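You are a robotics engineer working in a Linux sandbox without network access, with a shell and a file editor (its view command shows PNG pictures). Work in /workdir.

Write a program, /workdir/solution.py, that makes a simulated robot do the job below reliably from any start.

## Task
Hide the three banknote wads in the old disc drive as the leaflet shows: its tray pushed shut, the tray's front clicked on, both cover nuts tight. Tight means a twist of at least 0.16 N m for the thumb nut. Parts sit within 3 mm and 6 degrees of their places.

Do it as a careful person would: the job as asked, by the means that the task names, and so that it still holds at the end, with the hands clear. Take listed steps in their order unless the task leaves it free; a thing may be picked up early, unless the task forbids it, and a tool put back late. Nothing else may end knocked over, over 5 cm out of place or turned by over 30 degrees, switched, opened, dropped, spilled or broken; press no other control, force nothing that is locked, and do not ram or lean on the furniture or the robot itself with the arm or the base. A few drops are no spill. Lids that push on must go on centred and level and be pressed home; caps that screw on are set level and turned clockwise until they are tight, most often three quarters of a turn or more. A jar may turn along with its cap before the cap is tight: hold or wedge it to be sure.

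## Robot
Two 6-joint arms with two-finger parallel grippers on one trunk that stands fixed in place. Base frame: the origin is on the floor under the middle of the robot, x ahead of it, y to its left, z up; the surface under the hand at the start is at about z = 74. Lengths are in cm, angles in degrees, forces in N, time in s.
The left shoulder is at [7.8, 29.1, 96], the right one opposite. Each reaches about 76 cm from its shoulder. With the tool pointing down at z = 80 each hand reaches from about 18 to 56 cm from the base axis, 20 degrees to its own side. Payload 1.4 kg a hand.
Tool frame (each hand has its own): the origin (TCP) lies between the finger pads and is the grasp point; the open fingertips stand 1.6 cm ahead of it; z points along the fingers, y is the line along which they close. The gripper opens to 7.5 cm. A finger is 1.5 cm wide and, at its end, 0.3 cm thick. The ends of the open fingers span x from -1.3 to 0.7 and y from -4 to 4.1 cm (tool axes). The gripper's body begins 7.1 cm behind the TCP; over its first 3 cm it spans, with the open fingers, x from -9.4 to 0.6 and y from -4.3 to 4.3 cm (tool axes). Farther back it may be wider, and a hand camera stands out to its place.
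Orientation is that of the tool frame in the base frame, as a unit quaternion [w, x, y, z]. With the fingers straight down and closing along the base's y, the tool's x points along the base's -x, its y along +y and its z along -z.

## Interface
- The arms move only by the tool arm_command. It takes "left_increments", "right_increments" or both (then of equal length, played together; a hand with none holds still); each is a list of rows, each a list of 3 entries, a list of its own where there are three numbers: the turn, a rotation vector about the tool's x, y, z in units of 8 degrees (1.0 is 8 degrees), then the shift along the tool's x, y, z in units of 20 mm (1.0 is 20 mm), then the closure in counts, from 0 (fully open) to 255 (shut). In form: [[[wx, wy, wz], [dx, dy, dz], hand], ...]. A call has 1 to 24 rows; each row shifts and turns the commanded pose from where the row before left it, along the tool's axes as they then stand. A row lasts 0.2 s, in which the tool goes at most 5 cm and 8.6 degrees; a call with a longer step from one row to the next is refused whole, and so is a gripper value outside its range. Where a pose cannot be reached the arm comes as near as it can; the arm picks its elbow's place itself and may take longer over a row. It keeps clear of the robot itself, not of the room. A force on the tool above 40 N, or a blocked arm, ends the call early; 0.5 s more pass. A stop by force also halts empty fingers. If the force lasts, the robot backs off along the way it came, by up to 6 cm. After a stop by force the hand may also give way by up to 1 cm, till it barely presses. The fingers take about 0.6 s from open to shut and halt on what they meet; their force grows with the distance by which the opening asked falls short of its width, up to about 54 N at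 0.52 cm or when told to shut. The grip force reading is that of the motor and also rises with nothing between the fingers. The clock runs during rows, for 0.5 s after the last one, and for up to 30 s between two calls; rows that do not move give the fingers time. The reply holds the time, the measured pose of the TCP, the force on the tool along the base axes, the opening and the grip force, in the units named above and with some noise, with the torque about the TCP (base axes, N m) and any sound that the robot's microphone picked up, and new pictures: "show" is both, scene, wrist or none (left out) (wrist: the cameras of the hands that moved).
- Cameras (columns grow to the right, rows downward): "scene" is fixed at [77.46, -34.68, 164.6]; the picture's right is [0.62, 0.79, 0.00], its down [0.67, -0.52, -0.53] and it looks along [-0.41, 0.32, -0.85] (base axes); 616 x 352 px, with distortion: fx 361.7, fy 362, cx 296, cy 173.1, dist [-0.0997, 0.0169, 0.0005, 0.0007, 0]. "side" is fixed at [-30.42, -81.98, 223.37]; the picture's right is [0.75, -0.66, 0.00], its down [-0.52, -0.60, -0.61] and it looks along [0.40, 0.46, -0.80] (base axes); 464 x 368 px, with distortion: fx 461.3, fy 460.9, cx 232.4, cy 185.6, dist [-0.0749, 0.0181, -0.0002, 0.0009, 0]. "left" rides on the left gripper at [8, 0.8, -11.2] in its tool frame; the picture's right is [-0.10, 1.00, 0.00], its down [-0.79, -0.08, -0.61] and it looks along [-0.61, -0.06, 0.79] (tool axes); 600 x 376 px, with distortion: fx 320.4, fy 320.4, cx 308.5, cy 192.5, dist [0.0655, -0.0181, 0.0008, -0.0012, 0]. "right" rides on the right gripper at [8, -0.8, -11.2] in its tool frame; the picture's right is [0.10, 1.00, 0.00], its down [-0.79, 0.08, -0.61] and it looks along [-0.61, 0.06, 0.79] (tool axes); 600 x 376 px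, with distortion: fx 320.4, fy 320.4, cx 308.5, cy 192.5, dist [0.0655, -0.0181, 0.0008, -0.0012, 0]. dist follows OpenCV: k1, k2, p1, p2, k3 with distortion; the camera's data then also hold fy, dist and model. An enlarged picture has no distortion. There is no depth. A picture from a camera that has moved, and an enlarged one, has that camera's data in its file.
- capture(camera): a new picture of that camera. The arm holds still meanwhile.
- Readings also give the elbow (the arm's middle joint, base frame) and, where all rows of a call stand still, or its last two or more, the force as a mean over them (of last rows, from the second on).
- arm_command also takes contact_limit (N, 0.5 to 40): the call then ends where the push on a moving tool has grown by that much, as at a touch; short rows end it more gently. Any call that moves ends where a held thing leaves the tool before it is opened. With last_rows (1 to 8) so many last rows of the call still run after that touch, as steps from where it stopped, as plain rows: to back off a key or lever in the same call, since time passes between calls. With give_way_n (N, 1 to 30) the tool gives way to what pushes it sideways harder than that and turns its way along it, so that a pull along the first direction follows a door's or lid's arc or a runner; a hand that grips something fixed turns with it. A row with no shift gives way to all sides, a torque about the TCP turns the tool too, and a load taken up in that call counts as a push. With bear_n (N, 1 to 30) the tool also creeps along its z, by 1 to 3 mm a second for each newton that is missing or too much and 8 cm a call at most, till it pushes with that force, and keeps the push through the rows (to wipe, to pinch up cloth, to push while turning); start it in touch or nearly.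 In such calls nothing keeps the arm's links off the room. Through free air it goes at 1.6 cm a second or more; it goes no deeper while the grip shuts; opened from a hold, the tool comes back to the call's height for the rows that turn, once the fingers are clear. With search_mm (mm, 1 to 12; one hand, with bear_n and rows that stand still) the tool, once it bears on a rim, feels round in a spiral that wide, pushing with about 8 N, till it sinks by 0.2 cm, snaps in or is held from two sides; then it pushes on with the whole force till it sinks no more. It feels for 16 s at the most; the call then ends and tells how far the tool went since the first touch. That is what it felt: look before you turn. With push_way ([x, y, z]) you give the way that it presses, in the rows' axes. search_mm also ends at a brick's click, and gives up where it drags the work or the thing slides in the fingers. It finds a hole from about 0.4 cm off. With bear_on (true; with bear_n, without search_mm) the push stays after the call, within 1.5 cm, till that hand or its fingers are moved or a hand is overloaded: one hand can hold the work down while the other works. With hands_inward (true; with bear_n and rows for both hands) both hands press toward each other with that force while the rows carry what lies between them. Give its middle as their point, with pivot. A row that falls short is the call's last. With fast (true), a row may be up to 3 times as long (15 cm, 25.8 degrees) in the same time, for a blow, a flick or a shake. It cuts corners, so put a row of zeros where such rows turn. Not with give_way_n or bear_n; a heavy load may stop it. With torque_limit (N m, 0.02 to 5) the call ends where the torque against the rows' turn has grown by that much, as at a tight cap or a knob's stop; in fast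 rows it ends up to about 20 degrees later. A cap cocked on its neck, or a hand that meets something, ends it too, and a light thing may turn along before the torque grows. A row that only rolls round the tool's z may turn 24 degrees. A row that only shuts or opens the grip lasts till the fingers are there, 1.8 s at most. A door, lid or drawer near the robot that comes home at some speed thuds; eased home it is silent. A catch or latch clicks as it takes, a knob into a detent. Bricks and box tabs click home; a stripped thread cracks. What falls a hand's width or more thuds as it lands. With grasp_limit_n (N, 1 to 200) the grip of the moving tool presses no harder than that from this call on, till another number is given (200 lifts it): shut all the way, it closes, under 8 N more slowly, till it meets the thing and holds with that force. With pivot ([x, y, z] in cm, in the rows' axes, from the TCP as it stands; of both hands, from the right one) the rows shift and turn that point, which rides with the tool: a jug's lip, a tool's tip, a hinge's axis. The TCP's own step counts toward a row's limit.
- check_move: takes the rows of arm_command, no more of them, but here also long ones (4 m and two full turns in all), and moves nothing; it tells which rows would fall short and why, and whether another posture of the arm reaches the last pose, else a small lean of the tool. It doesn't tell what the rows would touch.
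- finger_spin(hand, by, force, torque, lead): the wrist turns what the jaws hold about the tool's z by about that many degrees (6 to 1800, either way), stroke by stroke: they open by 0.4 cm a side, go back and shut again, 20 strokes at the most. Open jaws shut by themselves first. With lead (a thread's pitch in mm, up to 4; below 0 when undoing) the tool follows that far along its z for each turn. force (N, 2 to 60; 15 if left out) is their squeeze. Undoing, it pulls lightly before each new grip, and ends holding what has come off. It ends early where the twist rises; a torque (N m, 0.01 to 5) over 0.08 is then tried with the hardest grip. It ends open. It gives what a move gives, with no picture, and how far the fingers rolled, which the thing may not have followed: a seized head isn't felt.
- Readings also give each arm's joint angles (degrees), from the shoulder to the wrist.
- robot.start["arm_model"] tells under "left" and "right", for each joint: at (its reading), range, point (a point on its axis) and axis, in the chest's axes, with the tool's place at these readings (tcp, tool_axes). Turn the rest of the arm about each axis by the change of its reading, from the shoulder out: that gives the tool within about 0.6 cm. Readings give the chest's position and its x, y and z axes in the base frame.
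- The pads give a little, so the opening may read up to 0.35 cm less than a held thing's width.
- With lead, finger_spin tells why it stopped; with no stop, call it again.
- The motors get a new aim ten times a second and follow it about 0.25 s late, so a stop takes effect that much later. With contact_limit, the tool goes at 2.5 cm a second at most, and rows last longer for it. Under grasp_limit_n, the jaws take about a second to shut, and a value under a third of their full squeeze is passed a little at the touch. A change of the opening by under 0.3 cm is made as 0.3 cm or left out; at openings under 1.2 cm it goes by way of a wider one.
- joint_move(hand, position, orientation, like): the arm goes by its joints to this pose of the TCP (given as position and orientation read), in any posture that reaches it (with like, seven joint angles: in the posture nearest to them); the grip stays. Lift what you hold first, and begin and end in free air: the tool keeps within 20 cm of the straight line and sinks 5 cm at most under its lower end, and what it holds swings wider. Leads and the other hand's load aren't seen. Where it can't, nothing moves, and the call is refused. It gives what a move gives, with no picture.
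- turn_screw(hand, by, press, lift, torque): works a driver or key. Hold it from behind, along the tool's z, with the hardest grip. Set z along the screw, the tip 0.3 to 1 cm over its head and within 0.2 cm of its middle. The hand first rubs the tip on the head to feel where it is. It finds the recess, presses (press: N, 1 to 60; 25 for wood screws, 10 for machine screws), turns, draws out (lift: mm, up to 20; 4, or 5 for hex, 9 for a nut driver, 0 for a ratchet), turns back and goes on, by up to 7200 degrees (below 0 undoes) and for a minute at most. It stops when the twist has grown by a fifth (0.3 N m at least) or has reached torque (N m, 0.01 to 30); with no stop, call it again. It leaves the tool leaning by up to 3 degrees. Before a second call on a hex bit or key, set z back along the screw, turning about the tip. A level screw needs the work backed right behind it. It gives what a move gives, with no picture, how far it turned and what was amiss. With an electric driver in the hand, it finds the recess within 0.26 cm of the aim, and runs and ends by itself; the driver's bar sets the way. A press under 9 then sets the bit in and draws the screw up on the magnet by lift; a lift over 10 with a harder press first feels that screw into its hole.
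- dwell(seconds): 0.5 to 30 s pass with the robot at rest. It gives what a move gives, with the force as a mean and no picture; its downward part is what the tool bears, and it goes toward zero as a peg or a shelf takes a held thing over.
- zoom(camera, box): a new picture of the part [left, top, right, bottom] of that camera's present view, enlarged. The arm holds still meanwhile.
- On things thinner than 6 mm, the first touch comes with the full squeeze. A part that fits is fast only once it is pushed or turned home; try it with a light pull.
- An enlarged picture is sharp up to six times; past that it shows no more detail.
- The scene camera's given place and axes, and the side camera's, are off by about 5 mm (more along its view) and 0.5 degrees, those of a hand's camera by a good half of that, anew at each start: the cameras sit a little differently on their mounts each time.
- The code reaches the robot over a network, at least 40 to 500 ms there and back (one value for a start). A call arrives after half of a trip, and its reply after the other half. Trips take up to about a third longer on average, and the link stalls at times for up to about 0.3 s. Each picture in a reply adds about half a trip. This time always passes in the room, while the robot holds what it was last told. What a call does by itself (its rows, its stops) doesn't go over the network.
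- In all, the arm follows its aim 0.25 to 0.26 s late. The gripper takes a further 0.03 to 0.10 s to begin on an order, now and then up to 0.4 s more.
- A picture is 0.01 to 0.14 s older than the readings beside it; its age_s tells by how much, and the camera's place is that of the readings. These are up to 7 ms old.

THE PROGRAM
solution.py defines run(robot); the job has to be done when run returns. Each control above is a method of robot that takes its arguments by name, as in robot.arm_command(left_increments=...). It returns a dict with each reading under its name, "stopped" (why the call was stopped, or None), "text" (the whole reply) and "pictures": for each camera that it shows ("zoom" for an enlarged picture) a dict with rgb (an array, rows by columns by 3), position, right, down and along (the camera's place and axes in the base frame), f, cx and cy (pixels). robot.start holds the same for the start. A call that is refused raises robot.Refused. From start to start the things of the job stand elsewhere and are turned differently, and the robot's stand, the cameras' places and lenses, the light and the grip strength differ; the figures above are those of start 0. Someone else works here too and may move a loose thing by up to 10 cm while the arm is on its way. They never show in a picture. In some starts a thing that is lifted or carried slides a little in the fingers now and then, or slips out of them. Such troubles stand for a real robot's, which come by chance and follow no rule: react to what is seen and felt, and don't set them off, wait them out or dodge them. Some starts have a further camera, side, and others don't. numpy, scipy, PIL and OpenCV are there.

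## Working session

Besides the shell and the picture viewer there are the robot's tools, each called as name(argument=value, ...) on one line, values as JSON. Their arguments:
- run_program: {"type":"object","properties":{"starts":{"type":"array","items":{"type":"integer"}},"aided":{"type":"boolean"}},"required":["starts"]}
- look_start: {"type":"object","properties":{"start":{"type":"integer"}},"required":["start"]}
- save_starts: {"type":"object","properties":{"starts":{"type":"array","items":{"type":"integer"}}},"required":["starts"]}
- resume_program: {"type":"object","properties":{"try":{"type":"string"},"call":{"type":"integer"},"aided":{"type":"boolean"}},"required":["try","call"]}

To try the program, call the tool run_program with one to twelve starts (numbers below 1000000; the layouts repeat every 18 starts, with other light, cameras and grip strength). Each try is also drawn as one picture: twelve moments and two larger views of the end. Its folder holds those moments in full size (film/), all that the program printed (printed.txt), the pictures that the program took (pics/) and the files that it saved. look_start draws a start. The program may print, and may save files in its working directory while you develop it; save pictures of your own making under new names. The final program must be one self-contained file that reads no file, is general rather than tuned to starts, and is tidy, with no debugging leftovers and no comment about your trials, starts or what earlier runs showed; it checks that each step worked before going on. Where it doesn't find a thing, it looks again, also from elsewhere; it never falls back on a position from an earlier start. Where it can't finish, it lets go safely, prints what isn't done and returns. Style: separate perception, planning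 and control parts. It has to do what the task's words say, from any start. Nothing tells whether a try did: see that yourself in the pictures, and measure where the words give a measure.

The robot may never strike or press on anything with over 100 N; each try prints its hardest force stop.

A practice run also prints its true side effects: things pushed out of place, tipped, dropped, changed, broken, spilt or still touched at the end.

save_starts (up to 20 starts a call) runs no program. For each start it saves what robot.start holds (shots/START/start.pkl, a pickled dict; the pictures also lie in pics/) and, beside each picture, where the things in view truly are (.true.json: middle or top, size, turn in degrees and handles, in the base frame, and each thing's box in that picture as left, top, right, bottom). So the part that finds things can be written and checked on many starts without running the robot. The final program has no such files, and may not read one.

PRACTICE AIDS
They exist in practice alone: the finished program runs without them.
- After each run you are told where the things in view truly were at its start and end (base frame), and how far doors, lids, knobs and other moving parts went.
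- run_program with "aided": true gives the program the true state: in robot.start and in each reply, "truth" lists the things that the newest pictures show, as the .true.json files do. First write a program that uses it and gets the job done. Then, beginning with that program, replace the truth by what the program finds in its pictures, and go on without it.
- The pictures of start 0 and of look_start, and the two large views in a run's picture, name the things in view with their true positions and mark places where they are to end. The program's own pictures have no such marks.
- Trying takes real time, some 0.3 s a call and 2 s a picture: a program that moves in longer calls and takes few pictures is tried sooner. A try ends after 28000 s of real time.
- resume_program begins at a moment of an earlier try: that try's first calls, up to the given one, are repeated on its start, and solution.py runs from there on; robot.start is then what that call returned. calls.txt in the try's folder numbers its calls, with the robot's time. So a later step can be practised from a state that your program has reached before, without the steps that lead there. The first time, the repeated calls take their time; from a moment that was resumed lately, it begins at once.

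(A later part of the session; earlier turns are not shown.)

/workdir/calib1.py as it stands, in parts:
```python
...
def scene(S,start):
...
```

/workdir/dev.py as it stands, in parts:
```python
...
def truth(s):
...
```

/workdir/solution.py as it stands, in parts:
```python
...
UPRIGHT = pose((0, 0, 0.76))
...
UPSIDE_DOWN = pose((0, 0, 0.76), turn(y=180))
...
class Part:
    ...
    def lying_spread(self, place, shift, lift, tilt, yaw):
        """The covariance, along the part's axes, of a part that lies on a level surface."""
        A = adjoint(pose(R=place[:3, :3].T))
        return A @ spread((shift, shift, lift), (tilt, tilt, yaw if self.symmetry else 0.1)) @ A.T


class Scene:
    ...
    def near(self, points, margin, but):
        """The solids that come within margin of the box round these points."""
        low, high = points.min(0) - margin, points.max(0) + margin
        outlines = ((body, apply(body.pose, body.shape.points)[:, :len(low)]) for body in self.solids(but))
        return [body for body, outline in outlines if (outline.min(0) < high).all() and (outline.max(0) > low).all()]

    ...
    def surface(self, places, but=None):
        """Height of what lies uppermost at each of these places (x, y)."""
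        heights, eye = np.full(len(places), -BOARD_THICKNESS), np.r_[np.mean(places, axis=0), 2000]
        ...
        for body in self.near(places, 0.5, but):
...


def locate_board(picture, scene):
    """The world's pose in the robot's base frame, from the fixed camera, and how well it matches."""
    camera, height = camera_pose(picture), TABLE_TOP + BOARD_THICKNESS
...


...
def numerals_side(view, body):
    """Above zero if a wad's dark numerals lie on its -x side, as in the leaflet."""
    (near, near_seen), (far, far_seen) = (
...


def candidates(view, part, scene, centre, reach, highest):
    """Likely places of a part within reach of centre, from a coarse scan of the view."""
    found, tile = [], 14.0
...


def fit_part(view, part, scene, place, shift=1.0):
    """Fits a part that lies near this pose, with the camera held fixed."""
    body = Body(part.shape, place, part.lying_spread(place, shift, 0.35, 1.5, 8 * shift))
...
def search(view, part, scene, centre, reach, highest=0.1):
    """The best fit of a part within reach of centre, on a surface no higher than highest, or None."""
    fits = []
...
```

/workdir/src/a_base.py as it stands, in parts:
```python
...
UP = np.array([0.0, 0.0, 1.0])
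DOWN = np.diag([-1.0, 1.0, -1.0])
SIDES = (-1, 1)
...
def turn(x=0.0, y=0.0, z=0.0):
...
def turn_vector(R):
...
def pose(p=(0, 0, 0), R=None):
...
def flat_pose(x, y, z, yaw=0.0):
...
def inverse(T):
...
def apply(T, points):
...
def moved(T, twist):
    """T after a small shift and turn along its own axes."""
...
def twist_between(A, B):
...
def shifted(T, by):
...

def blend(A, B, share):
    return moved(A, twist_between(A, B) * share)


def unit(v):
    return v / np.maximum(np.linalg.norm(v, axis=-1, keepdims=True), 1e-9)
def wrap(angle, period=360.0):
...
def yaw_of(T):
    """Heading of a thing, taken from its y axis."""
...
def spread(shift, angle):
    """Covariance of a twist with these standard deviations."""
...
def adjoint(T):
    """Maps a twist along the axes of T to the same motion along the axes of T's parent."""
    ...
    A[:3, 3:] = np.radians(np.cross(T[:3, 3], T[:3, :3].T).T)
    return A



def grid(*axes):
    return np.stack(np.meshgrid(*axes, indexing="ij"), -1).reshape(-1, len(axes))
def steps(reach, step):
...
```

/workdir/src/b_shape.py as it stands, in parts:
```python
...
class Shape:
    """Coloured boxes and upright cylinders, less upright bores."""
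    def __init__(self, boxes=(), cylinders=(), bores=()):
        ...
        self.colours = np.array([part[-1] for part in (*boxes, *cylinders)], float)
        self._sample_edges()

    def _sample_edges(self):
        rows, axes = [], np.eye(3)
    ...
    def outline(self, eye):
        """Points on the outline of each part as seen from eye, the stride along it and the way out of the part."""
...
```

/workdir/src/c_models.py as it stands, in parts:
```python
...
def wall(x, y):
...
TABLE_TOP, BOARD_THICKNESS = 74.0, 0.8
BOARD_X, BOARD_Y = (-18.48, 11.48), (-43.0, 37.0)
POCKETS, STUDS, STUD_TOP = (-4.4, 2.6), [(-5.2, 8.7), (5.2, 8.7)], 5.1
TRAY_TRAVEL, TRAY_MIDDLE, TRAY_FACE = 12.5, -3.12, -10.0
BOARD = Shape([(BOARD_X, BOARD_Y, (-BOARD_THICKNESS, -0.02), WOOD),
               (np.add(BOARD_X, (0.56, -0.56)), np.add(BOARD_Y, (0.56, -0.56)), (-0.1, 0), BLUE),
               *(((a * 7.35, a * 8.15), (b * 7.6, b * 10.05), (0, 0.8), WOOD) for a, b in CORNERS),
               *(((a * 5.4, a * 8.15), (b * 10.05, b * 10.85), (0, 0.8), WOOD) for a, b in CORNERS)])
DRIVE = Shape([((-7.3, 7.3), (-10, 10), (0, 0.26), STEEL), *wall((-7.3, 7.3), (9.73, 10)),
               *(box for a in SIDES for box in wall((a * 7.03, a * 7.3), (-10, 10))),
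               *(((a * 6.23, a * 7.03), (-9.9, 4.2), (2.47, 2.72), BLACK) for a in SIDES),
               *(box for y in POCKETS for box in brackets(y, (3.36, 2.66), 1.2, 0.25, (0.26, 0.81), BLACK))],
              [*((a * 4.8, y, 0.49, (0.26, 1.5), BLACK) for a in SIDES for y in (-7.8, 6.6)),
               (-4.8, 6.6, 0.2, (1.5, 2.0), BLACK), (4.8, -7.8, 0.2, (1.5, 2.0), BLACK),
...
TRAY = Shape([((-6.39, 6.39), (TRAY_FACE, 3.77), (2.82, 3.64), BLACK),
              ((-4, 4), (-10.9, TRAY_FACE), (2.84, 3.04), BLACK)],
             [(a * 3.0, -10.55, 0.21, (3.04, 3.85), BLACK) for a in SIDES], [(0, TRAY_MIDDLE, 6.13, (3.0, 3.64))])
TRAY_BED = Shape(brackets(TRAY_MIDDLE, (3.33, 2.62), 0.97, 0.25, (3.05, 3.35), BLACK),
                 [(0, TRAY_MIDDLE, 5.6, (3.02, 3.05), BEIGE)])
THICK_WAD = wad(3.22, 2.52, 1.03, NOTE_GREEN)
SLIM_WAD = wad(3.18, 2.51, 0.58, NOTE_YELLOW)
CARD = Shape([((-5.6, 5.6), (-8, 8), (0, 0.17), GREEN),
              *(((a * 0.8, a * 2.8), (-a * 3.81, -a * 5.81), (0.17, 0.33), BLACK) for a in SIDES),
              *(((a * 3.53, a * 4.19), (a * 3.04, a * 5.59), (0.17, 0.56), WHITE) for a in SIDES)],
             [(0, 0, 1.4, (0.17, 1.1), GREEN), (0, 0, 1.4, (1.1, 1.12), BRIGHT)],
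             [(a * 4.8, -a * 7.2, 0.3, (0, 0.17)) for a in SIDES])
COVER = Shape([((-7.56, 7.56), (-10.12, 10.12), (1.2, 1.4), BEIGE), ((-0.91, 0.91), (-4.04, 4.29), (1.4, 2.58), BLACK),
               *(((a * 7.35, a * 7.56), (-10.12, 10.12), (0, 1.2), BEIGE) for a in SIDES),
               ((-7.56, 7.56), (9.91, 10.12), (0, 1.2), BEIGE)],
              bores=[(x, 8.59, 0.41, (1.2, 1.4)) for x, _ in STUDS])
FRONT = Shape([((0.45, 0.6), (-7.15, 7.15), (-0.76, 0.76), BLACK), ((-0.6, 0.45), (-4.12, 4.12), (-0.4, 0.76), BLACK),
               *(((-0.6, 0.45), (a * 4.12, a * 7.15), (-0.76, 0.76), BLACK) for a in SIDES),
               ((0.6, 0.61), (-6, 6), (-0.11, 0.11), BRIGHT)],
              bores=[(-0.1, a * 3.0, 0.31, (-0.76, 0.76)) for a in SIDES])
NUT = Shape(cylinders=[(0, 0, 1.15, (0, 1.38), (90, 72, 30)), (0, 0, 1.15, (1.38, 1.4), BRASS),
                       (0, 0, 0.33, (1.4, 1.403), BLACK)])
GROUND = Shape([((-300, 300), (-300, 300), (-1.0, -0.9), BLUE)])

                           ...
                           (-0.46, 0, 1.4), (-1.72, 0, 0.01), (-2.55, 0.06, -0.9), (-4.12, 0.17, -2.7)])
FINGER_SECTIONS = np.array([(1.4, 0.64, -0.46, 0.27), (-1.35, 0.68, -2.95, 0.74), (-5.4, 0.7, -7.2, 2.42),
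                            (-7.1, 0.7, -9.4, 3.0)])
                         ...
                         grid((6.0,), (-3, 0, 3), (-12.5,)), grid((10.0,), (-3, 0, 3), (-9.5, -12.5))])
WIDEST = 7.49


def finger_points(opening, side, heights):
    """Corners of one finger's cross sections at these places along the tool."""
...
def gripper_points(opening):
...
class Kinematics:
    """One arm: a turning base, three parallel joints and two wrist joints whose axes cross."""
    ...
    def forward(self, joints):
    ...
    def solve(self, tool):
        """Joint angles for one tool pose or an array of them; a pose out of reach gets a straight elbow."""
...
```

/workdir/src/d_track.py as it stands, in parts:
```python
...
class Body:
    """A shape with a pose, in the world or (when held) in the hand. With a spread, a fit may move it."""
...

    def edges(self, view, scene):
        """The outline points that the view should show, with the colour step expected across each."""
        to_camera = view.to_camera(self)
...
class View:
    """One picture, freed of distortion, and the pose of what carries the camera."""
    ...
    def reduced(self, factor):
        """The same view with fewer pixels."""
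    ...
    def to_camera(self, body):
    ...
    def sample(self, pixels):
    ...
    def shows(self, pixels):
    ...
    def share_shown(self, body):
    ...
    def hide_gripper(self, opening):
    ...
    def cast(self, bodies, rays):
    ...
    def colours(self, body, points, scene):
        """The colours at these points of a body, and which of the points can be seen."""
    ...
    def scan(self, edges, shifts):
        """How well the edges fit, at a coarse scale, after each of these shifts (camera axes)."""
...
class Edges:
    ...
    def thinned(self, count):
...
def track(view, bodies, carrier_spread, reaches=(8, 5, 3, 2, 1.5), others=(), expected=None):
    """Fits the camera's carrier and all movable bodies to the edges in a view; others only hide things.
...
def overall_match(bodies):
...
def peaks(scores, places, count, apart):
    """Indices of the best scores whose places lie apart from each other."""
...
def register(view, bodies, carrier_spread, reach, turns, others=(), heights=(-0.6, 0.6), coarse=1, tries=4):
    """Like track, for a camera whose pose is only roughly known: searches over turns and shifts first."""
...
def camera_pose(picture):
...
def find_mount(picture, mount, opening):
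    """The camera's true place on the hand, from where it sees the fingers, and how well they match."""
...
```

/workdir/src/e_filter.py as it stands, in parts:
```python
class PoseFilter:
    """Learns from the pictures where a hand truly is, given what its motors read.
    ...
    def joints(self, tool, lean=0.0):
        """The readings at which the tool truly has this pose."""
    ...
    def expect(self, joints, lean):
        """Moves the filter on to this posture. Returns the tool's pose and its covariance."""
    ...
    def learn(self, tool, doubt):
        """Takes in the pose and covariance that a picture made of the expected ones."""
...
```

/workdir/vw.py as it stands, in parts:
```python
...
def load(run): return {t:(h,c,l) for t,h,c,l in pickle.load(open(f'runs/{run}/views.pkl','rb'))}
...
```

View /workdir/v/a.png

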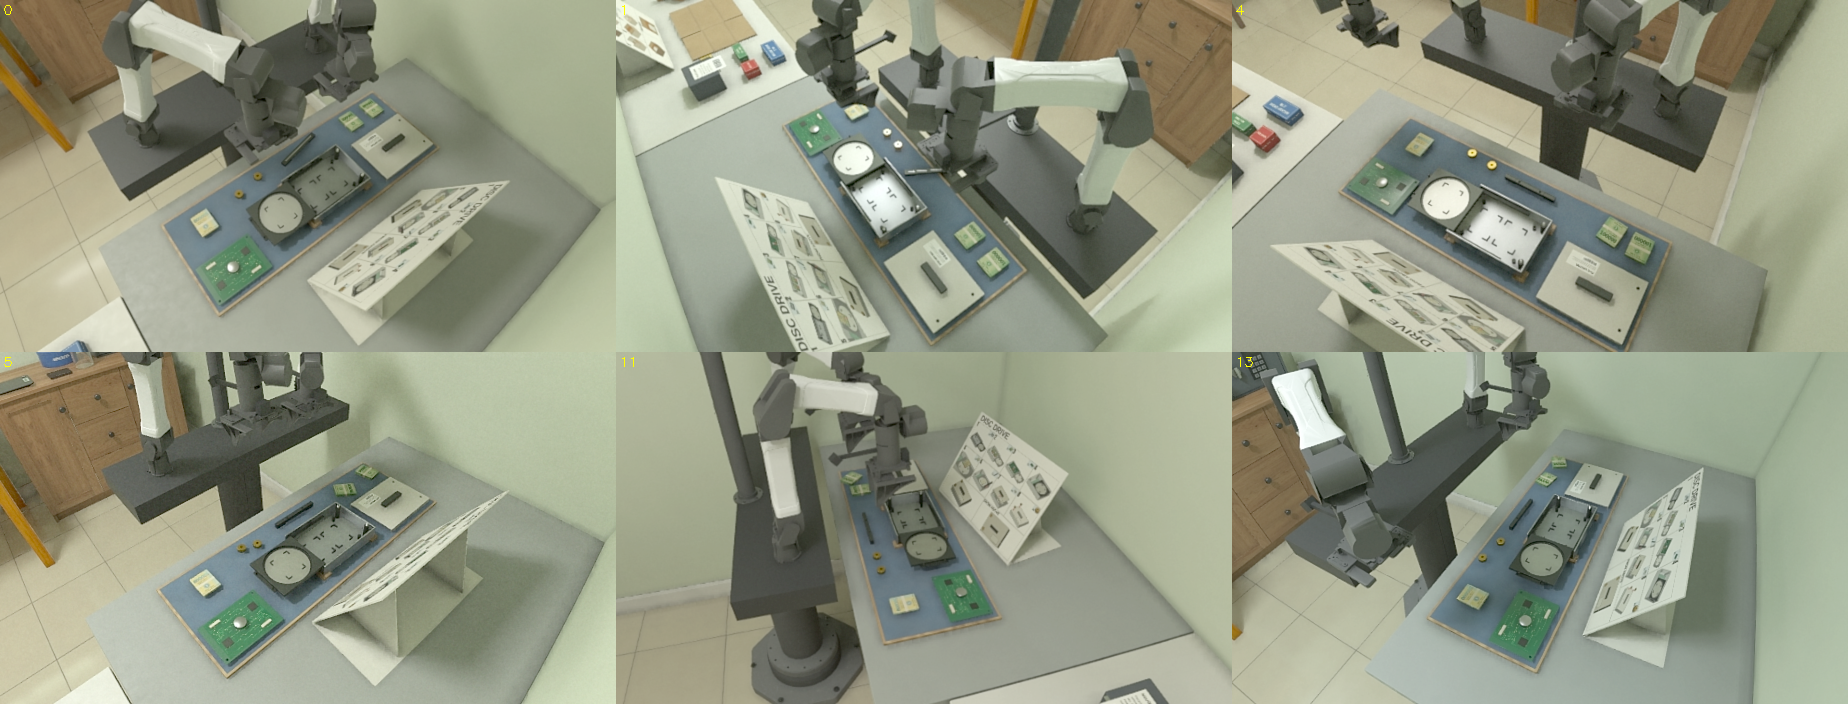

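```bash
cd /workdir && cp -r src old/src_ctx2 && python3 - <<'EOF'
import re
s=open('src/c_models.py').read()
s=s.replace("FINGER_SECTIONS = np.array([(1.4, 0.64, -0.46, 0.27),","FINGER_SECTIONS = np.array([(1.53, 0.64, -0.46, 0.27),")
open('src/c_models.py','w').write(s)
s=open('src/a_base.py').read()
s=s.replace("    return A\n\n\n\ndef grid","    return A\n\n\ndef grid")
s=s.replace('''def blend(A, B, share):''','''def raised(T, by):
    return shifted(T, UP * by)


def blend(A, B, share):''')
s=s.replace('''def unit(v):''','''def offset_between(A, B):
    """Shift and turn from A to B along the world's axes."""
    return np.r_[B[:3, 3] - A[:3, 3], turn_vector(B[:3, :3] @ A[:3, :3].T)]


def line(A, B, stride=1.5):
    """Poses on the straight way from A to B, without A."""
    twist = twist_between(A, B)
    count = int(max(np.linalg.norm(twist[:3]), np.linalg.norm(twist[3:]) / 3) / stride) + 1
    return [moved(A, twist * (k + 1) / count) for k in range(count)]


def unit(v):''')
s=s.replace('''def blend(A, B, share):
    return moved(A, twist_between(A, B) * share)


''','')
open('src/a_base.py','w').write(s)
EOF
cat > src/f_find.py <<'EOF'

class Part:
    """A loose part: what it looks like, how it is held and put in, and what is known of where it is.

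    holds: frames in the part, each at the fingertips' lowest point with y along their closing, and the width there.
    approach: the offsets from the goal by which it is brought in. rests: the ways it can lie on a level surface.
    """

    def __init__(self, name, shape, goal, holds, squeeze, approach, rests=(np.eye(4),), symmetry=180):
        self.name, self.shape, self.goal, self.rests, self.symmetry = name, shape, goal, rests, symmetry
        self.holds, self.squeeze, self.approach = holds, squeeze, np.array(approach, float)
        self.radius = np.linalg.norm(shape.points[:, :2], axis=1).max()
        self.pose, self.doubt, self.holder, self.tone = None, None, None, None
        self.seen, self.missed = False, False

    def body(self, slack=None):
        return Body(self.shape, self.pose, None if slack is None else self.doubt + slack, self.holder is not None)

    def lying_spread(self, place, shift, lift, tilt, yaw):
        """The covariance, along the part's axes, of a part that lies on a level surface."""
        A = adjoint(pose(R=place[:3, :3].T))
        return A @ spread((shift, shift, lift), (tilt, tilt, yaw if self.symmetry else 0.1)) @ A.T

    def held_spread(self, slide):
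        """The covariance, along the part's axes, of a part that may have slid so far between the pads."""
        A = adjoint(inverse(self.pose) @ pose(PAD_MIDDLE))
        return A @ spread(np.array([1, 0.3, 1]) * slide, np.array([3, 12, 3]) * slide) @ A.T

    def goals(self, yaw=0.0):
        """The poses that count as its goal: any turn of a round part, else the one nearest to this yaw."""
        if not self.symmetry:
            return [self.goal @ flat_pose(0, 0, 0, angle) for angle in range(0, 360, 30)]
        flip = self.shape is CARD and abs(wrap(yaw - yaw_of(self.goal))) > 90
        return [self.goal @ flat_pose(0, 0, 0, 180 * flip)]


class Scene:
    """The board, the drive with its tray, the loose parts and the stands that some of them lay on."""

    def __init__(self, parts):
        self.parts, self.tray_out, self.stands = parts, TRAY_TRAVEL, []

    def fixed(self):
        tray = pose((0, -self.tray_out, 0))
        return [Body(BOARD), Body(DRIVE), Body(TRAY, tray), Body(TRAY_BED, tray)]

    def lying(self, but=None):
        return [part for part in self.parts if part is not but and part.pose is not None and part.holder is None]

    def solids(self, but=None):
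        return self.fixed() + [part.body() for part in self.lying(but)]

    def near(self, points, margin, but):
        """The solids that come within margin of the box round these points."""
        low, high = points.min(0) - margin, points.max(0) + margin
        outlines = ((body, body.corners()[:, :len(low)]) for body in self.solids(but) + self.stands)
        return [body for body, outline in outlines if (outline.min(0) < high).all() and (outline.max(0) > low).all()]

    def clearance(self, points, but=None):
        """Least distance, up to 2 cm, from these points to the table, anything on it, the leaflet or the wall."""
        x, y, z = points.T
        room = min(z.min() + BOARD_THICKNESS, (BOARD_X[1] + 2.5 + 0.5 * z - x).min(), BOARD_Y[1] + 9 - y.max())
        return min(2.0, room, *(body.shape.distance(apply(inverse(body.pose), points)).min()
                                for body in self.near(points, 2, but)))

    def surface(self, places, but=None):
        """Height of what lies uppermost at each of these places (x, y)."""
        heights, eye = np.full(len(places), -BOARD_THICKNESS), np.r_[np.mean(places, axis=0), 2000]
        rays = unit(np.c_[places, np.zeros(len(places))] - eye)
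        for body in self.near(places, 0.5, but):
            back = inverse(body.pose)
            depth = body.shape.cast(apply(back, eye), rays @ back[:3, :3].T)[0]
            heights = np.maximum(heights, eye[2] + depth * rays[:, 2])
        return heights


def locate_board(picture, scene):
    """The world's pose in the robot's base frame, from the fixed camera, and how well it matches."""
    camera, height = camera_pose(picture), TABLE_TOP + BOARD_THICKNESS
    view = View(picture, inverse(pose((47, 0, height))) @ camera)
    A = adjoint(inverse(view.carrier))
    doubt = A @ spread((25, 25, 0.1), (0.05, 0.05, 15)) @ A.T + spread(0.6, 0.5)
    match = register(view, scene.fixed(), doubt, 24, steps(15, 3), heights=(0,), tries=5)
    world, eye = camera @ inverse(view.carrier), camera[:3, 3]
    middle = eye + (world[:3, 3] - eye) * (height - eye[2]) / (world[2, 3] - eye[2])
    return flat_pose(*middle, yaw_of(world)), match


def tone(view, body, others):
    """A body's colour, as logarithms of red and blue over green less those of the board, or None if unseen."""
    pixels = view.pixels(apply(view.to_camera(body), body.shape.corners))
    pixels = grid(*np.linspace(pixels.min(0), pixels.max(0), 36).T)
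    rays = unit(np.c_[(pixels - view.centre) / view.focal, np.ones(len(pixels))])
    own = view.shows(pixels) & (view.cast([body], rays)[0] < view.cast(others, rays)[0])
    places = grid(np.arange(*BOARD_X, 1.3)[1:-1], np.arange(*BOARD_Y, 1.3)[1:-1], [0])
    board, bare = view.colours(Body(BOARD), places, [*others, body])
    if own.sum() < 30 or bare.sum() < 20:
        return None
    colour = np.log((np.median(view.sample(pixels[None])[0][own], axis=0) + 1) / (np.median(board[bare], axis=0) + 1))
    return colour[[0, 2]] - colour[1]


def yellowness(colour):
    return colour[0] + 0.4 * colour[1]


def looks_like(part, colour):
    """Tells the black front from a shadow on the blue board, and a wad from one of the other colour."""
    if colour is None:
        return True
    if part.shape is FRONT:
        return colour[0] - colour[1] > 0.2
    if part.shape in (THICK_WAD, SLIM_WAD):
        return colour[1] < -0.25 and (part.tone is None or abs(yellowness(colour) - yellowness(part.tone)) < 0.12)
    return True


def numerals_side(view, body):
    """Above zero if a wad's dark numerals lie on its -x side, as in the leaflet."""
    (near, near_seen), (far, far_seen) = (
        view.colours(body, grid(side * np.arange(1.3, 2.3, 0.1), steps(1.9, 0.1), body.shape.high[:1, 2]), [body])
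        for side in SIDES)
    seen = near_seen & far_seen
    return np.log(far[seen, 0].mean() / near[seen, 0].mean()) if seen.sum() > 100 else 0.0


def candidates(view, part, scene, centre, reach, highest):
    """Likely places of a part within reach of centre, from a coarse scan of the view."""
    found, tile = [], 14.0
    for middle in centre + grid(*(steps(max(0.0, r - tile / 2), tile) for r in np.broadcast_to(reach, 2))):
        local = apply(inverse(view.camera), np.c_[middle + grid(steps(5, 2.5), steps(5, 2.5)), np.zeros(25)])
        shown = (local[:, 2] > 3) & view.shows(view.pixels(local))
        if shown.sum() < 2:
            continue
        seen_at, distance = apply(view.camera, local[shown]).mean(0), np.linalg.norm(local[shown], axis=1).mean()
        small = view.reduced(int(np.ceil(min(part.radius, 6) * view.focal[0] / distance / 45)))
        step = 2.5 * distance / small.focal[0]
        places = middle + grid(steps(tile / 2, step), steps(tile / 2, step))
        places = np.c_[places, scene.surface(places, part)]
        places = places[places[:, 2] < highest]
        yaws = np.arange(0, min(180, part.symmetry + 1), 9 if part.radius < 6 else 6)
        for yaw, rest in itertools.product(yaws, part.rests[:2]) if len(places) else ():
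            body = Body(part.shape, flat_pose(*seen_at, yaw) @ rest)
            edges = body.edges(small, [body, Body(GROUND)]).thinned(50)
            scores = small.scan([edges], (places - seen_at) @ view.camera[:3, :3])
            found += [(scores[k], flat_pose(*places[k], yaw), rest) for k in peaks(scores, places, 2, part.radius)]
    if not found:
        return []
    apart = np.array([np.r_[place[:2, 3], part.radius / 2 * np.cos(np.radians(2 * yaw_of(place) + (0, 90)))]
                      for _, place, _ in found])
    return [found[k][1:] for k in peaks([score for score, *_ in found], apart, 6, 0.5 * part.radius)]


def fit_part(view, part, scene, place, shift=1.0, tilt=1.5):
    """Fits a part that lies near this pose, with the camera held fixed."""
    body = Body(part.shape, place, part.lying_spread(place, shift, 0.25 + tilt / 15, tilt, 8 * shift))
    track(view, [body], spread(1e-3, 1e-3), (7, 5, 3, 2, 1.5), scene.solids(part))
    return body


def fit_any_way_up(view, part, scene, place):
    """The best fit of a part at this place in each of the ways it can lie."""
    asides = (-0.5, 0, 0.5) if len(part.rests) > 1 else (0,)
    return [max((fit_part(view, part, scene, place @ flat_pose(aside, 0, 0, yaw) @ rest) for aside in asides),
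                key=lambda body: body.evidence) for rest in part.rests for yaw in (0, 180)]


def search(view, part, scene, centre, reach, highest=0.1):
    """The best fit of a part within reach of centre, on a surface no higher than highest, or None."""
    def plausible(body):
        return (view.share_shown(body) > 0.45 and looks_like(part, tone(view, body, scene.solids(part)))
                and scene.clearance(apply(body.pose, part.shape.points), part) > -0.75)

    fits = [(fit_part(view, part, scene, place @ rest, tilt=1.5 if highest < 1 else 12), place[2, 3])
            for place, rest in candidates(view, part, scene, centre, reach, highest)]
    for body, floor in sorted(fits, key=lambda fit: -fit[0].evidence):
        if body.match < 0.4 or not plausible(body):
            continue
        if part.symmetry > 180:
            place = flat_pose(*body.pose[:2, 3], floor, yaw_of(body.pose))
            body = max([body, *fit_any_way_up(view, part, scene, place)], key=lambda fit: fit.evidence)
        if part.shape in (THICK_WAD, SLIM_WAD) and numerals_side(view, body) < 0:
            body = fit_part(view, part, scene, body.pose @ flat_pose(0, 0, 0, 180))
        if body.match > 0.6:
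            return body
    return None


class Eye:
    """A hand's camera. Each look tells where the hand and the parts in view truly are."""

    BOARD_SLACK = spread((0.1, 0.1, 0.02), (0.05, 0.05, 0.4))

    def __init__(self, arm, scene, picture):
        self.arm, self.scene = arm, scene
        self.mount = find_mount(picture, inverse(arm.read_pose) @ camera_pose(picture), arm.opening)[0]
        self.view, self.match = None, 0.0

    def look(self, picture):
        """Takes in a picture. Returns whether it could be matched to the scene."""
        arm = self.arm
        expected, doubt = arm.filter.expect(arm.joints, arm.lean)
        self.view = view = View(picture, expected, self.mount)
        view.hide_gripper(arm.opening)
        fixed = self.scene.fixed()
        fixed[0].spread = self.BOARD_SLACK
        parts = {part: part.body(part.held_spread(0.03) if part.holder else part.lying_spread(part.pose, 0.05, 0.02, 0.1, 0.4))
                 for part in self.scene.parts if part.pose is not None and part.holder in (None, arm) and not part.missed}
        for part, body in parts.items():
            if body.held:
                self._find_in_hand(part, body, fixed)
        bodies = fixed + [body for body in parts.values() if view.share_shown(body) > 0]
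        self.match = self._place_camera(bodies, doubt)
        if self.match < 0.4:
            view.carrier = expected
            return False
        arm.filter.learn(view.carrier, view.doubt)
        for part, body in parts.items():
            self._note(part, body)
        return True

    def _find_in_hand(self, part, body, fixed):
        """Looks further afield for a held part that is not where it was."""
        def fit(place, slide):
            trial = Body(part.shape, place, part.doubt + part.held_spread(slide), held=True)
            track(self.view, [trial], spread(1e-3, 1e-3), (7, 5, 3, 2, 1.5), fixed)
            return trial

        best = fit(part.pose, 0.15)
        if best.match < 0.6:
            about = pose(PAD_MIDDLE)
            slides = [about @ pose((x, 0, z), turn(y=angle)) @ inverse(about)
                      for x, z, angle in grid((-0.5, 0, 0.5), (0, 0.5), (-12, 0, 12))]
            best = max([best, *(fit(slide @ part.pose, 0.4) for slide in slides)], key=lambda trial: trial.match)
        if best.match > 0.4 and np.abs(best.corners() - body.corners()).max() > 0.12:
            body.pose, body.spread = best.pose, part.doubt + part.held_spread(0.3)

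    def _place_camera(self, bodies, doubt):
        view, resting = self.view, [body for body in bodies if not body.held]
        sigma = np.sqrt(np.diag(doubt))
        reach = 2.5 * (sigma[:3].max() + np.radians(sigma[3:].max()) * max(0.0, view.carrier[2, 3]))
        expected, places = view.carrier, [body.pose for body in bodies]
        if reach < 0.6:
            track(view, bodies, doubt)
            if overall_match(resting) > 0.55:
                return overall_match(resting)
            view.carrier = expected
            for body, place in zip(bodies, places):
                body.pose = place
        wide = reach > 2.5
        register(view, bodies, doubt, np.clip(reach, 1.2, 7), steps(2.5 * sigma[3:].max() - 2, 3) if wide else (0,),
                 heights=(-2, 0, 2) if wide else (-0.5, 0.5), coarse=2 if wide else 1, tries=5 if wide else 3)
        return overall_match(resting)

    def _note(self, part, body):
        part.seen = body.match > 0.45 and body.seen > 1.5 * part.radius
        if part.seen:
            part.pose, part.doubt = body.pose, body.doubt

    def find(self, part, centre, reach, highest=0.1):
        """Searches the last picture for a part. Returns whether it is there."""
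        body = search(self.view, part, self.scene, np.array(centre, float), reach, highest)
        if body is not None:
            part.pose, part.doubt = body.pose, body.doubt + part.lying_spread(body.pose, 0.25, 0.1, 0.3, 1.5)
            part.seen, part.missed = True, False
            part.tone = tone(self.view, body, self.scene.solids(part)) if part.tone is None else part.tone
        return body is not None
EOF
python3 - <<'EOF'
s=open('/workdir/src/b_shape.py').read()
s=s.replace("        self._sample_edges()\n","        self._sample_edges()\n        self.corners = grid(*np.c_[self.points.min(0), self.points.max(0)])\n")
open('/workdir/src/b_shape.py','w').write(s)
s=open('/workdir/src/d_track.py').read()
s=s.replace('''    def edges(self, view, scene):
        """The outline points that''','''    def corners(self):
        return apply(self.pose, self.shape.corners)

    def edges(self, view, scene):
        """The outline points that''')
open('/workdir/src/d_track.py','w').write(s)
s=open('/workdir/src/c_models.py').read()
s=s.replace("WIDEST = 7.49\n","PAD_MIDDLE = np.array([0.0, 0.0, 1.1])\nWIDEST = 7.49\n")
s=s.replace('''GROUND = Shape(''','''UPRIGHT, UPSIDE_DOWN = pose((0, 0, 0.76)), pose((0, 0, 0.76), turn(y=180))
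FACE_UP, FACE_DOWN = pose((0, 0, 0.6), turn(y=-90)), pose((0, 0, 0.6), turn(y=90))
GROUND = Shape(''')
open('/workdir/src/c_models.py','w').write(s)
EOF
cat > src/g_plan.py <<'EOF'

# ======================================================================================================================
# Planning
# ======================================================================================================================

COMFORT = np.array([10, 10, 35, 8, 10, 12])
PITCHES = np.arange(-10, 51, 5)


def make_parts():
    """The loose parts in the leaflet's order."""
    def holds(height, widths, step=90):
        return [(flat_pose(0, 0, height, yaw), widths[yaw // 90 % len(widths)]) for yaw in range(0, 360, step)]

    on_stand = (pose((0, 0, 0.5)),)
    return [*(Part("thick wad", THICK_WAD, pose((0, y, 0.26)), holds(0.2, (5.04, 6.44)), 15, [(0, 0, 2.2), (0, 0, 0.85)])
              for y in POCKETS),
            Part("circuit card", CARD, pose((0, -0.6, 1.5)), holds(0.35, (2.8,), 30), 25,
                 [(0, 0.3, 2.8), (0, 0.25, 1.0), (0, 0, 0.95)], on_stand),
            Part("slim wad", SLIM_WAD, pose((0, TRAY_MIDDLE, 3.05)), holds(0.12, (5.02, 6.36)), 15,
                 [(0, 0, 2.0), (0, 0, 0.6)], on_stand),
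            Part("tray front", FRONT, flat_pose(0, -10.66, 3.44, -90), holds(0.0, (1.2,))[1::2], 25,
                 [(0, -0.4, 2.6), (0, -0.25, 1.15), (0, 0, 1.1)], (UPRIGHT, FACE_UP, FACE_DOWN, UPSIDE_DOWN), 360),
            Part("cover", COVER, pose((0, 0.12, 3.0)), holds(1.6, (1.82,))[1::2], 40, [(0, 0, 3.0), (0, 0, 1.5)], symmetry=360),
            *(Part("thumb nut", NUT, pose((x, y, 4.4)), holds(0.45, (2.3,), 30), 20, [(0, 0, 2.2), (0, 0, 1.0)], symmetry=0)
              for x, y in STUDS)]


def pitched(pitch):
    """The tool leaning by pitch toward +x, with the pads' middle over the origin and its lowest point at height 0."""
    R = turn(y=-pitch) @ DOWN
    lowest = (finger_points(0, 1, FINGER_SECTIONS[:1, 0]) @ R.T)[:, 2].min()
    return pose((-(R @ PAD_MIDDLE)[0], 0, -lowest), R)


def strain(arm, tools):
    """A cost for each tool pose that grows toward the arm's limits."""
    tools = np.asarray(tools)
    room = arm.kinematics.room(arm.filter.joints(tools.reshape(-1, 4, 4)))
    cost = (np.maximum(0, 1 - room / COMFORT) ** 2).sum(-1) * 4 + np.where(room.min(-1) < 2, np.inf, 0)
    return cost.reshape(tools.shape[:-2])


class Grasp:
    """A way for one arm to hold a part: the tool's pose in the part and the width between the pads."""

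    def __init__(self, arm, frame, width, pitch):
        self.arm, self.tool, self.width, self.pitch = arm, frame @ pitched(pitch), width, pitch
        self.wide, self.loose = min(WIDEST, width + 2.0), min(WIDEST, width + 0.8)

    def is_free(self, scene, part, place, opening):
        """Whether the gripper has room with the part at this place; its tips may come near the floor."""
        points = apply(place @ self.tool, gripper_points(opening))
        low = points[:, 2] < points[:, 2].min() + 0.7
        return scene.clearance(points[low], part) > -0.05 and scene.clearance(points[~low], part) > 0.25


class Planner:
    """Chooses grasps, resting places, viewpoints and routes."""

    def __init__(self, arms, scene):
        self.arms, self.scene = arms, scene

    def grasps(self, holds):
        return [Grasp(arm, frame, width, pitch) for arm in self.arms for frame, width in holds for pitch in PITCHES]

    def costs(self, grasps, places):
        """What each grasp costs with the part at each of these places."""
        costs = np.array([(grasp.pitch / 28) ** 2 + (grasp.width > 6) * 0.3 for grasp in grasps]) * np.ones((len(places), 1))
        for arm in self.arms:
            own = [k for k, grasp in enumerate(grasps) if grasp.arm is arm]
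            tools = np.array(places)[:, None] @ np.array([grasps[k].tool for k in own]).reshape(-1, 4, 4)
            costs[:, own] += strain(arm, tools) + np.where(np.isinf(strain(arm, raised(tools, 6))), np.inf, 0)
        return costs

    def leg(self, part, grasps, start, ends, lift=0.0):
        """The cheapest way to carry a part from start to one of ends in one grasp: cost, grasp and end."""
        costs = self.costs(grasps, [start]) / 2 + self.costs(grasps, ends)
        for end, k in zip(*np.unravel_index(np.argsort(costs, axis=None), costs.shape)):
            grasp = grasps[k]
            if np.isinf(costs[end, k]):
                break
            if (grasp.is_free(self.scene, part, start, grasp.loose + 0.4)
                    and grasp.is_free(self.scene, part, raised(ends[end], lift), grasp.loose)):
                return costs[end, k], grasp, ends[end]
        return np.inf, None, None

    def bare_places(self, part, yaws, margin=2.0):
        """Places on the board where the part could lie with room round it."""
        cells = grid(np.arange(-30.0, 30), np.arange(-55.0, 55))
        bare = (abs(self.scene.surface(cells, part)) < 0.05).reshape(60, 110)
        half = abs(part.shape.corners).max(0)
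        footprint = grid(*(np.linspace(-r, r, int(2 * r) + 2) for r in half[:2] + margin), [0])
        places = []
        for x, y, yaw in grid(np.arange(-15.0, 9, 2), np.arange(-39.0, 34, 2), yaws):
            row, column = np.round(apply(flat_pose(x + 30, y + 55, 0, yaw), footprint)[:, :2]).astype(int).T
            if bare[row.clip(0, 59), column.clip(0, 109)].all():
                places.append(flat_pose(x, y, 0, yaw))
        return places

    def transfer(self, part):
        """The next carry toward a part's goal: a grasp, and the goal or a place on the board to change the grasp."""
        grasps, goals = self.grasps(part.holds), part.goals(yaw_of(part.pose))
        lift = 0.4 if part.shape is FRONT else 0.0
        cost, grasp, place = self.leg(part, grasps, part.pose, goals, lift)
        if cost > 3:
            rest = pose((0, 0, -part.shape.corners[:, 2].min()))
            stops = [stop @ rest for stop in self.bare_places(part, range(0, 360, 30) if part.symmetry else (0,))]
            there = self.costs(grasps, stops) / 2 if stops else np.zeros((0, len(grasps)))
            totals = 2 + ((there + self.costs(grasps, [part.pose]) / 2).min(1)
                          + (there + self.costs(grasps, goals).min(0)).min(1))
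            for k in np.argsort(totals)[:8]:
                if totals[k] < cost:
                    first = self.leg(part, grasps, part.pose, [stops[k]])
                    if first[1] is not None and self.leg(part, grasps, stops[k], goals, lift)[1] is not None:
                        return first[1], stops[k], False
        return grasp, place, True

    def viewpoint(self, target, distance, heading=0.0, slant=25.0, arms=None):
        """An arm and a tool pose from which its camera sees target clear of the fingers, or None."""
        sight = np.array([-np.sin(np.radians(23)), 0, np.cos(np.radians(23))])
        options = []
        for arm, yaw, pitch in itertools.product(arms or self.arms, steps(90, 15), range(-20, 31, 10)):
            R = turn(z=heading + yaw) @ turn(y=-pitch) @ DOWN
            tool = pose(target - R @ (CAMERA_PLACE + sight * distance), R)
            options.append(((yaw / 25) ** 2 + ((pitch + 23 - slant) / 20) ** 2 + strain(arm, tool), arm, tool))
        for cost, arm, tool in sorted(options, key=lambda option: option[0]):
            if np.isfinite(cost) and self.scene.clearance(apply(tool, gripper_points(WIDEST))) > 1.5:
                return arm, tool
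        return None

    def route(self, arm, target, load=None):
        """Tool poses to target that keep the gripper and its load above all that stands between."""
        points = gripper_points(arm.opening)
        if load is not None:
            points = np.vstack([points, load.body().corners()])
        start = arm.tool
        sweep = np.vstack([apply(tool, points)[:, :2] for tool in (start, target)])
        height = max(body.corners()[:, 2].max() for body in self.scene.near(sweep, 4, load) + [Body(BOARD)]) + 1.5

        def clear(tool):
            return raised(tool, max(0.0, height - apply(tool, points)[:, 2].min()))

        first, last = arm.filter.joints(np.array([clear(start), clear(target)]))
        across = np.linspace(first, last, int(abs(last - first).max() / 4) + 2)[1:]
        return line(start, clear(start)) + [clear(arm.filter.tool(joints)) for joints in across] + line(clear(target), target)
EOF
sed -i 's/^PAD_MIDDLE = .*/PAD_MIDDLE, CAMERA_PLACE = np.array([0.0, 0.0, 1.1]), np.array([8.0, 0.0, -11.2])/' src/c_models.py
cat > src/h_arm.py <<'EOF'

# ======================================================================================================================
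# Control
# ======================================================================================================================

class Arm:
    """Moves one arm along joint paths, leading each joint by its friction, and knows where its tool truly is."""

    PLAY = np.array([0.36, 0.85, 0.6, 0.37, 0.42, 0.38])
    ONSET = np.array([0.18, 0.05, 0.19, 0.22, 0.13, 0.15])
    EFFORT = np.array([0.24, 0.1, 0.24, 0.09, 0.07, 0.03])
    WEIGHTS = np.array([1, 1, 0.6, 0.14, 0.14, 0.2])
    STIFFNESS = np.radians([80, 80, 80, 40, 10, 10])

    def __init__(self, robot, name, world):
        start = robot.start
        chest = pose(start["chest position"], np.transpose(start["chest axes"]))
        self.robot, self.name = robot, name
        self.kinematics = Kinematics(start["arm_model"][name], chest)
        self.filter = PoseFilter(self.kinematics, inverse(world))
        self._read(start)
        self.aim, self.closure = self.joints, 0

    def _read(self, reply):
        w, *vector = reply[self.name + "_orientation"]
        self.read_pose = pose(reply[self.name + "_position"], Rotation.from_quat([*vector, w]).as_matrix())
        self.joints = self.kinematics.solve(self.read_pose)
        self.opening, self.reply = reply[self.name + "_opening"], reply

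    @property
    def lean(self):
        return np.clip((self.aim - self.joints) / self.PLAY, -1, 1)

    @property
    def tool(self):
        return self.filter.tool(self.joints, self.lean)

    def jacobian(self, point=(0, 0, 0)):
        """The motion of a point of the tool, along the world's axes, for one degree of each joint."""
        return adjoint(pose(R=self.tool[:3, :3]) @ pose(-np.array(point))) @ self.kinematics.jacobian(self.joints)

    def send(self, aims, pace=1.0, **options):
        """Commands these joint aims one after the other. Returns whether they all ran."""
        poses = [self.kinematics.forward(self.aim)]
        for aim in aims:
            twist = twist_between(poses[-1], self.kinematics.forward(aim))
            count = int(max(np.linalg.norm(twist[:3]) / 3.5, np.linalg.norm(twist[3:]) / 7) / pace) + 1
            poses += list(self.kinematics.forward(np.linspace(self.aim, aim, count + 1)[1:]))
            self.aim = aim
        twists = [twist_between(a, b) for a, b in zip(poses, poses[1:])]
        rows = [[list(twist[3:] / 8), list(twist[:3] / 2), self.closure] for twist in twists]
        for first in range(0, len(rows), 24):
            self._read(self.robot.arm_command(**{self.name + "_increments": rows[first:first + 24]}, **options))
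            if self.reply["stopped"]:
                self.aim = self.joints
                return False
        return True

    def lead(self, step):
        """How far ahead of a joint its aim must lie for it to make this step."""
        return self.PLAY * np.tanh(step / self.ONSET)

    def follow(self, tools, pace=1.0):
        """Goes through these tool poses in free air."""
        postures = self.filter.joints(np.array(tools))
        aims, drift = [], 0.0
        for step, posture in zip(np.diff(np.vstack([self.joints, postures]), axis=0), postures):
            drift = 0.5 * drift + step
            aims.append(posture + self.lead(drift))
        return self.send(aims, pace)

    def glide(self, target, pace=1.0):
        return self.follow(line(self.tool, target, 1.5 * pace), pace)

    def nudge(self, offset, wrench=np.zeros(6)):
        """A small move along the world's axes, while pushing with a force (N) and a torque (N m)."""
        J = self.jacobian()
        weighted = J * self.WEIGHTS[:, None]
        effort = self.EFFORT * np.exp(-np.linalg.norm(offset * self.WEIGHTS) / 0.4)
        step = np.linalg.solve(weighted.T @ weighted + np.diag(effort ** 2 + 1e-6), weighted.T @ (offset * self.WEIGHTS))
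        torques = self.jacobian(PAD_MIDDLE).T @ np.r_[np.degrees(wrench[:3]) / 100, wrench[3:]]
        return self.send([self.joints + step + self.lead(step) + torques / self.STIFFNESS])

    @staticmethod
    def aside(offset, radius):
        """How far an offset moves the rim of a thing with this radius sideways."""
        return np.hypot(np.hypot(*offset[:2]), radius * np.radians(offset[5]))

    def settle(self, target, within=0.06, radius=3.0, tries=10):
        """Brings the tool to a nearby pose. Returns whether it got there."""
        for _ in range(tries):
            offset = offset_between(self.tool, target)
            upright = abs(offset[2]) + radius * np.radians(np.hypot(*offset[3:5]))
            if self.aside(offset, radius) < within and upright < 2.2 * within:
                return True
            self.nudge(offset)
        return False

    def lower(self, target, radius, within=0.08):
        """Sinks toward target in short steps, each only while over it, till it is there or blocked.

        Returns the height that is left.
        """
        stalls, side_push = 0, np.zeros(6)
        for _ in range(24):
            offset = offset_between(self.tool, target)
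            if offset[2] > -0.03 or stalls >= 5:
                break
            over = self.aside(offset, radius) < within
            if stalls:
                side_push[:2] = np.clip(0.7 * side_push[:2] + 6 * offset[:2], -3, 3)
            offset[2] = max(offset[2] - 0.05, -0.3 if over or stalls else -0.02)
            height = self.tool[2, 3]
            self.nudge(offset, side_push * (stalls > 0))
            if self.tool[2, 3] < height - 0.08:
                stalls = 0
            elif offset[2] < -0.05:
                stalls += 1
        return self.tool[2, 3] - target[2, 3]

    def relax(self):
        self.send([self.joints])

    def open(self, opening):
        self.closure = int(np.clip(round(255 * (1 - opening / WIDEST)), 0, 255))
        self.send([self.aim])

    def shut(self, squeeze):
        self.closure = 255
        self.send([self.aim], grasp_limit_n=squeeze)

    def picture(self):
        return self.robot.capture(camera=self.name)["pictures"][self.name]
EOF
cat > t_plan.py <<'EOF'
from dev import *
class R: pass
for s in map(int,sys.argv[1:]):
    st=start(s);T=truth(s);O=np.r_[[x for x in T if x['name']=='old disc drive'][0]['centre'][:2],74.8]
    r=R();r.start=st;arms=[Arm(r,h,pose(O)) for h in ('left','right')];S=Scene(make_parts());P=Planner(arms,S)
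    names=['green','green','card','slim','front','cover','nut','nut'];used=[]
    dflt={'card':(4,-33.5),'cover':(2,25.15),'nut':(-14,-19.5),'slim':(-11,-33),'green':(-12.7,30.5)}
    for p,n in zip(S.parts,names):
        c=[t for t in T if n in t['name'] and t not in used]
        if c: t=c[0];used.append(t);xy=np.array(t['centre'][:2])-O[:2];yaw=t['yaw']+90
        else: xy=dflt[n];yaw=0
        p.pose=flat_pose(*xy,.68 if n in('card','slim') else 0,yaw)
        if n=='front': p.pose=flat_pose(-14.15,0,.76,180)
        if n in('card','slim'): S.stands.append(Body(p.shape,raised(p.pose,-p.shape.corners[:,2].max())))
    o=[];t=time.time()
    for p,n in zip(S.parts,names):
        if n=='slim':S.tray_out=0
        x=n
        for k in range(3):
            g,place,final=P.transfer(p)
            if g is None: x+=' NONE';p.pose=p.goal;break
            el=[g.arm.filter.joints(Q@g.tool)[2] for Q in (p.pose,place)]
            x+=f" {g.arm.name[0]}{g.pitch:+d}h{yaw_of(place@g.tool):.0f}e{el[0]:.0f}/{el[1]:.0f}"
            p.pose=place
            if final:break
            x+=f"@({place[0,3]:.0f},{place[1,3]:.0f})"
        o.append(x)
    print(s,O[:2],round(time.time()-t),' | '.join(o),flush=True)
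EOF
OMP_NUM_THREADS=1 python3 t_plan.py 0 1 2 3 4 5 6 7 8 > v/o1.txt 2>&1 & OMP_NUM_THREADS=1 python3 t_plan.py 9 10 11 12 13 14 15 16 17 > v/o2.txt 2>&1; wait; cat v/o1.txt v/o2.txt
```

```text
0 [43.3  3. ] 0 green l+10h-0e140/63 | green l+0h-0e128/65 | card r+0h-60e85/62 | slim r+10h-0e136/65 | front l+20h-0e121/53 | cover l+0h-90e98/60 | nut l+0h30e72/97 | nut l-10h-120e44/73
1 [38.3 -7. ] 1 green l+20h-90e152/61 | green l+5h-0e135/63 | card r+0h-30e91/93 | slim r+0h-0e133/91 | front r+0h90e119/111@(3,-21) r+0h-0e112/101 | cover l+10h-90e109/57 | nut r+0h-0e140/78 | nut r+0h150e145/64
2 [48.3 -7. ] 2 green l+0h90e114/129@(-13,31) l+0h90e129/129@(-13,31) l+0h90e129/129@(-13,31) | green l+0h-90e112/104@(-13,17) r+10h-0e58/59 | card r+5h-60e61/65 | slim r+5h-0e113/60 | front r+0h90e100/116@(-9,-21) r+0h-0e118/63 | cover l+30h-90e83/48 | nut r+0h150e116/66 | nut r+30h30e137/62
3 [48.3  3. ] 0 green l+20h-0e135/61 | green l+10h-0e123/62 | card r+20h30e89/61 | slim r+15h-0e129/53 | front l+30h-0e118/52 | cover l+15h-90e82/58 | nut l+0h-90e60/83 | nut l+20h-0e48/69
4 [53.3  8. ] 0 green l+20h-0e124/53 | green l-5h90e117/61 | card r+35h30e92/58 | slim r+35h-0e138/54 | front l+30h-0e112/51 | cover l-10h90e51/58 | nut l+0h90e75/85 | nut l+20h-0e66/52
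5 [53.3 -7. ] 2 green l+0h90e102/115@(-13,29) l+0h90e115/115@(-13,29) l+0h90e115/115@(-13,29) | green l+30h-0e92/46 | card r+20h-0e66/64 | slim r+15h-0e112/58 | front r+0h-90e87/97@(-7,-21) r+10h-0e97/60 | cover l+45h-90e62/44 | nut r-10h150e85/53 | nut r+35h30e133/50
6 [48.3  3. ] 0 green l+20h-0e131/61 | green l+10h-0e129/62 | card r+20h30e89/61 | slim r+15h-0e129/53 | front l+30h-0e118/52 | cover l+15h-90e82/58 | nut l+0h-0e58/76 | nut l+20h-60e56/66
7 [43.3 -2. ] 0 green l+15h-0e146/52 | green l+5h-0e130/60 | card r+0h-30e76/65 | slim r+0h-0e124/62 | front l+35h-0e125/55 | cover l+10h-90e97/57 | nut r+0h-60e128/66 | nut l+25h30e56/76
8 [48.3 -7. ] 1 green r+35h90e42/89 | green r+20h-0e49/77 | card r+5h-60e61/65 | slim r+5h-0e113/60 | front r+0h90e100/77@(3,-21) r+0h-0e78/63 | cover l+30h-90e82/48 | nut r+0h150e116/66 | nut r+30h30e131/62
9 [48.3 -2. ] 1 green l+25h-0e145/50 | green l+15h-0e129/57 | card r+0h-60e59/52 | slim r+10h-0e122/59 | front r+0h90e88/72@(3,-21) r+5h-0e77/65 | cover l+25h-90e82/57 | nut l-10h60e56/80 | nut l+25h-60e49/66
10 [53.3 -7. ] 2 green l+0h-90e97/111@(-13,31) l+0h90e115/115@(-13,31) l+0h90e115/115@(-13,31) | green r+30h-0e48/76 | card r+20h-0e66/64 | slim r+15h-0e112/58 | front r+0h-90e87/97@(-7,-21) r+10h-0e96/59 | cover l+45h-90e62/44 | nut r-10h150e103/53 | nut r+35h30e117/50
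11 [ 43.3 -12. ] 0 green r+15h-0e51/106 | green r+0h-0e61/74 | card r+0h-30e64/84 | slim r+0h-0e116/81 | front r-10h-0e140/72 | cover l+30h-90e98/55 | nut r+0h30e135/72 | nut r+15h30e143/63
12 [43.3 -7. ] 1 green l+0h-90e137/136@(-13,31) r+30h-0e48/117 | green l+15h-0e134/61 | card r+0h-30e72/76 | slim r+0h-0e121/73 | front r+0h90e111/95@(3,-21) r+0h-0e97/84 | cover l+20h-90e98/55 | nut r+0h-60e132/80 | nut r-10h150e133/51
13 [53.3  3. ] 1 green l+0h-0e122/102@(-13,29) l+30h-0e139/59 | green l+20h-0e116/60 | card r+30h30e85/63 | slim r+25h-0e128/51 | front r+5h120e64/70@(-1,-21) r+20h-0e72/63 | cover l-10h90e57/48 | nut l-5h60e53/68 | nut l+25h-30e48/58
14 [53.3  3. ] 1 green l+30h-0e138/59 | green l-5h90e116/52 | card r+30h30e85/63 | slim r+25h-0e128/51 | front r+5h-90e64/80@(-3,-23) r+20h-0e81/63 | cover l-10h90e57/48 | nut l-5h60e53/68 | nut l+30h-0e52/67
15 [48.3  3. ] 1 green l+0h-90e122/129@(-13,31) l+20h-0e129/60 | green l+10h-90e131/62 | card r+20h30e89/61 | slim r+15h-0e129/53 | front l+30h-0e118/52 | cover l+15h-90e82/58 | nut l+0h-30e54/74 | nut l+20h-60e55/65
16 [53.3 -2. ] 2 green l+0h90e101/115@(-13,31) l+0h90e115/115@(-13,31) l+0h90e115/115@(-13,31) | green l+25h-0e128/55 | card r+20h30e66/53 | slim r+20h-0e121/56 | front r+0h-90e74/103@(-9,-21) r+15h-0e102/63 | cover l+40h-90e59/51 | nut l+25h-0e57/87 | nut l+30h-30e43/60
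17 [53.3 -7. ] 1 green r+50h90e57/74 | green r+30h-0e48/76 | card r+20h-0e66/64 | slim r+15h-0e112/58 | front r+0h90e87/72@(-1,-21) r+10h-0e74/60 | cover l+45h-90e62/44 | nut r-10h150e94/53 | nut r+35h30e125/50
```

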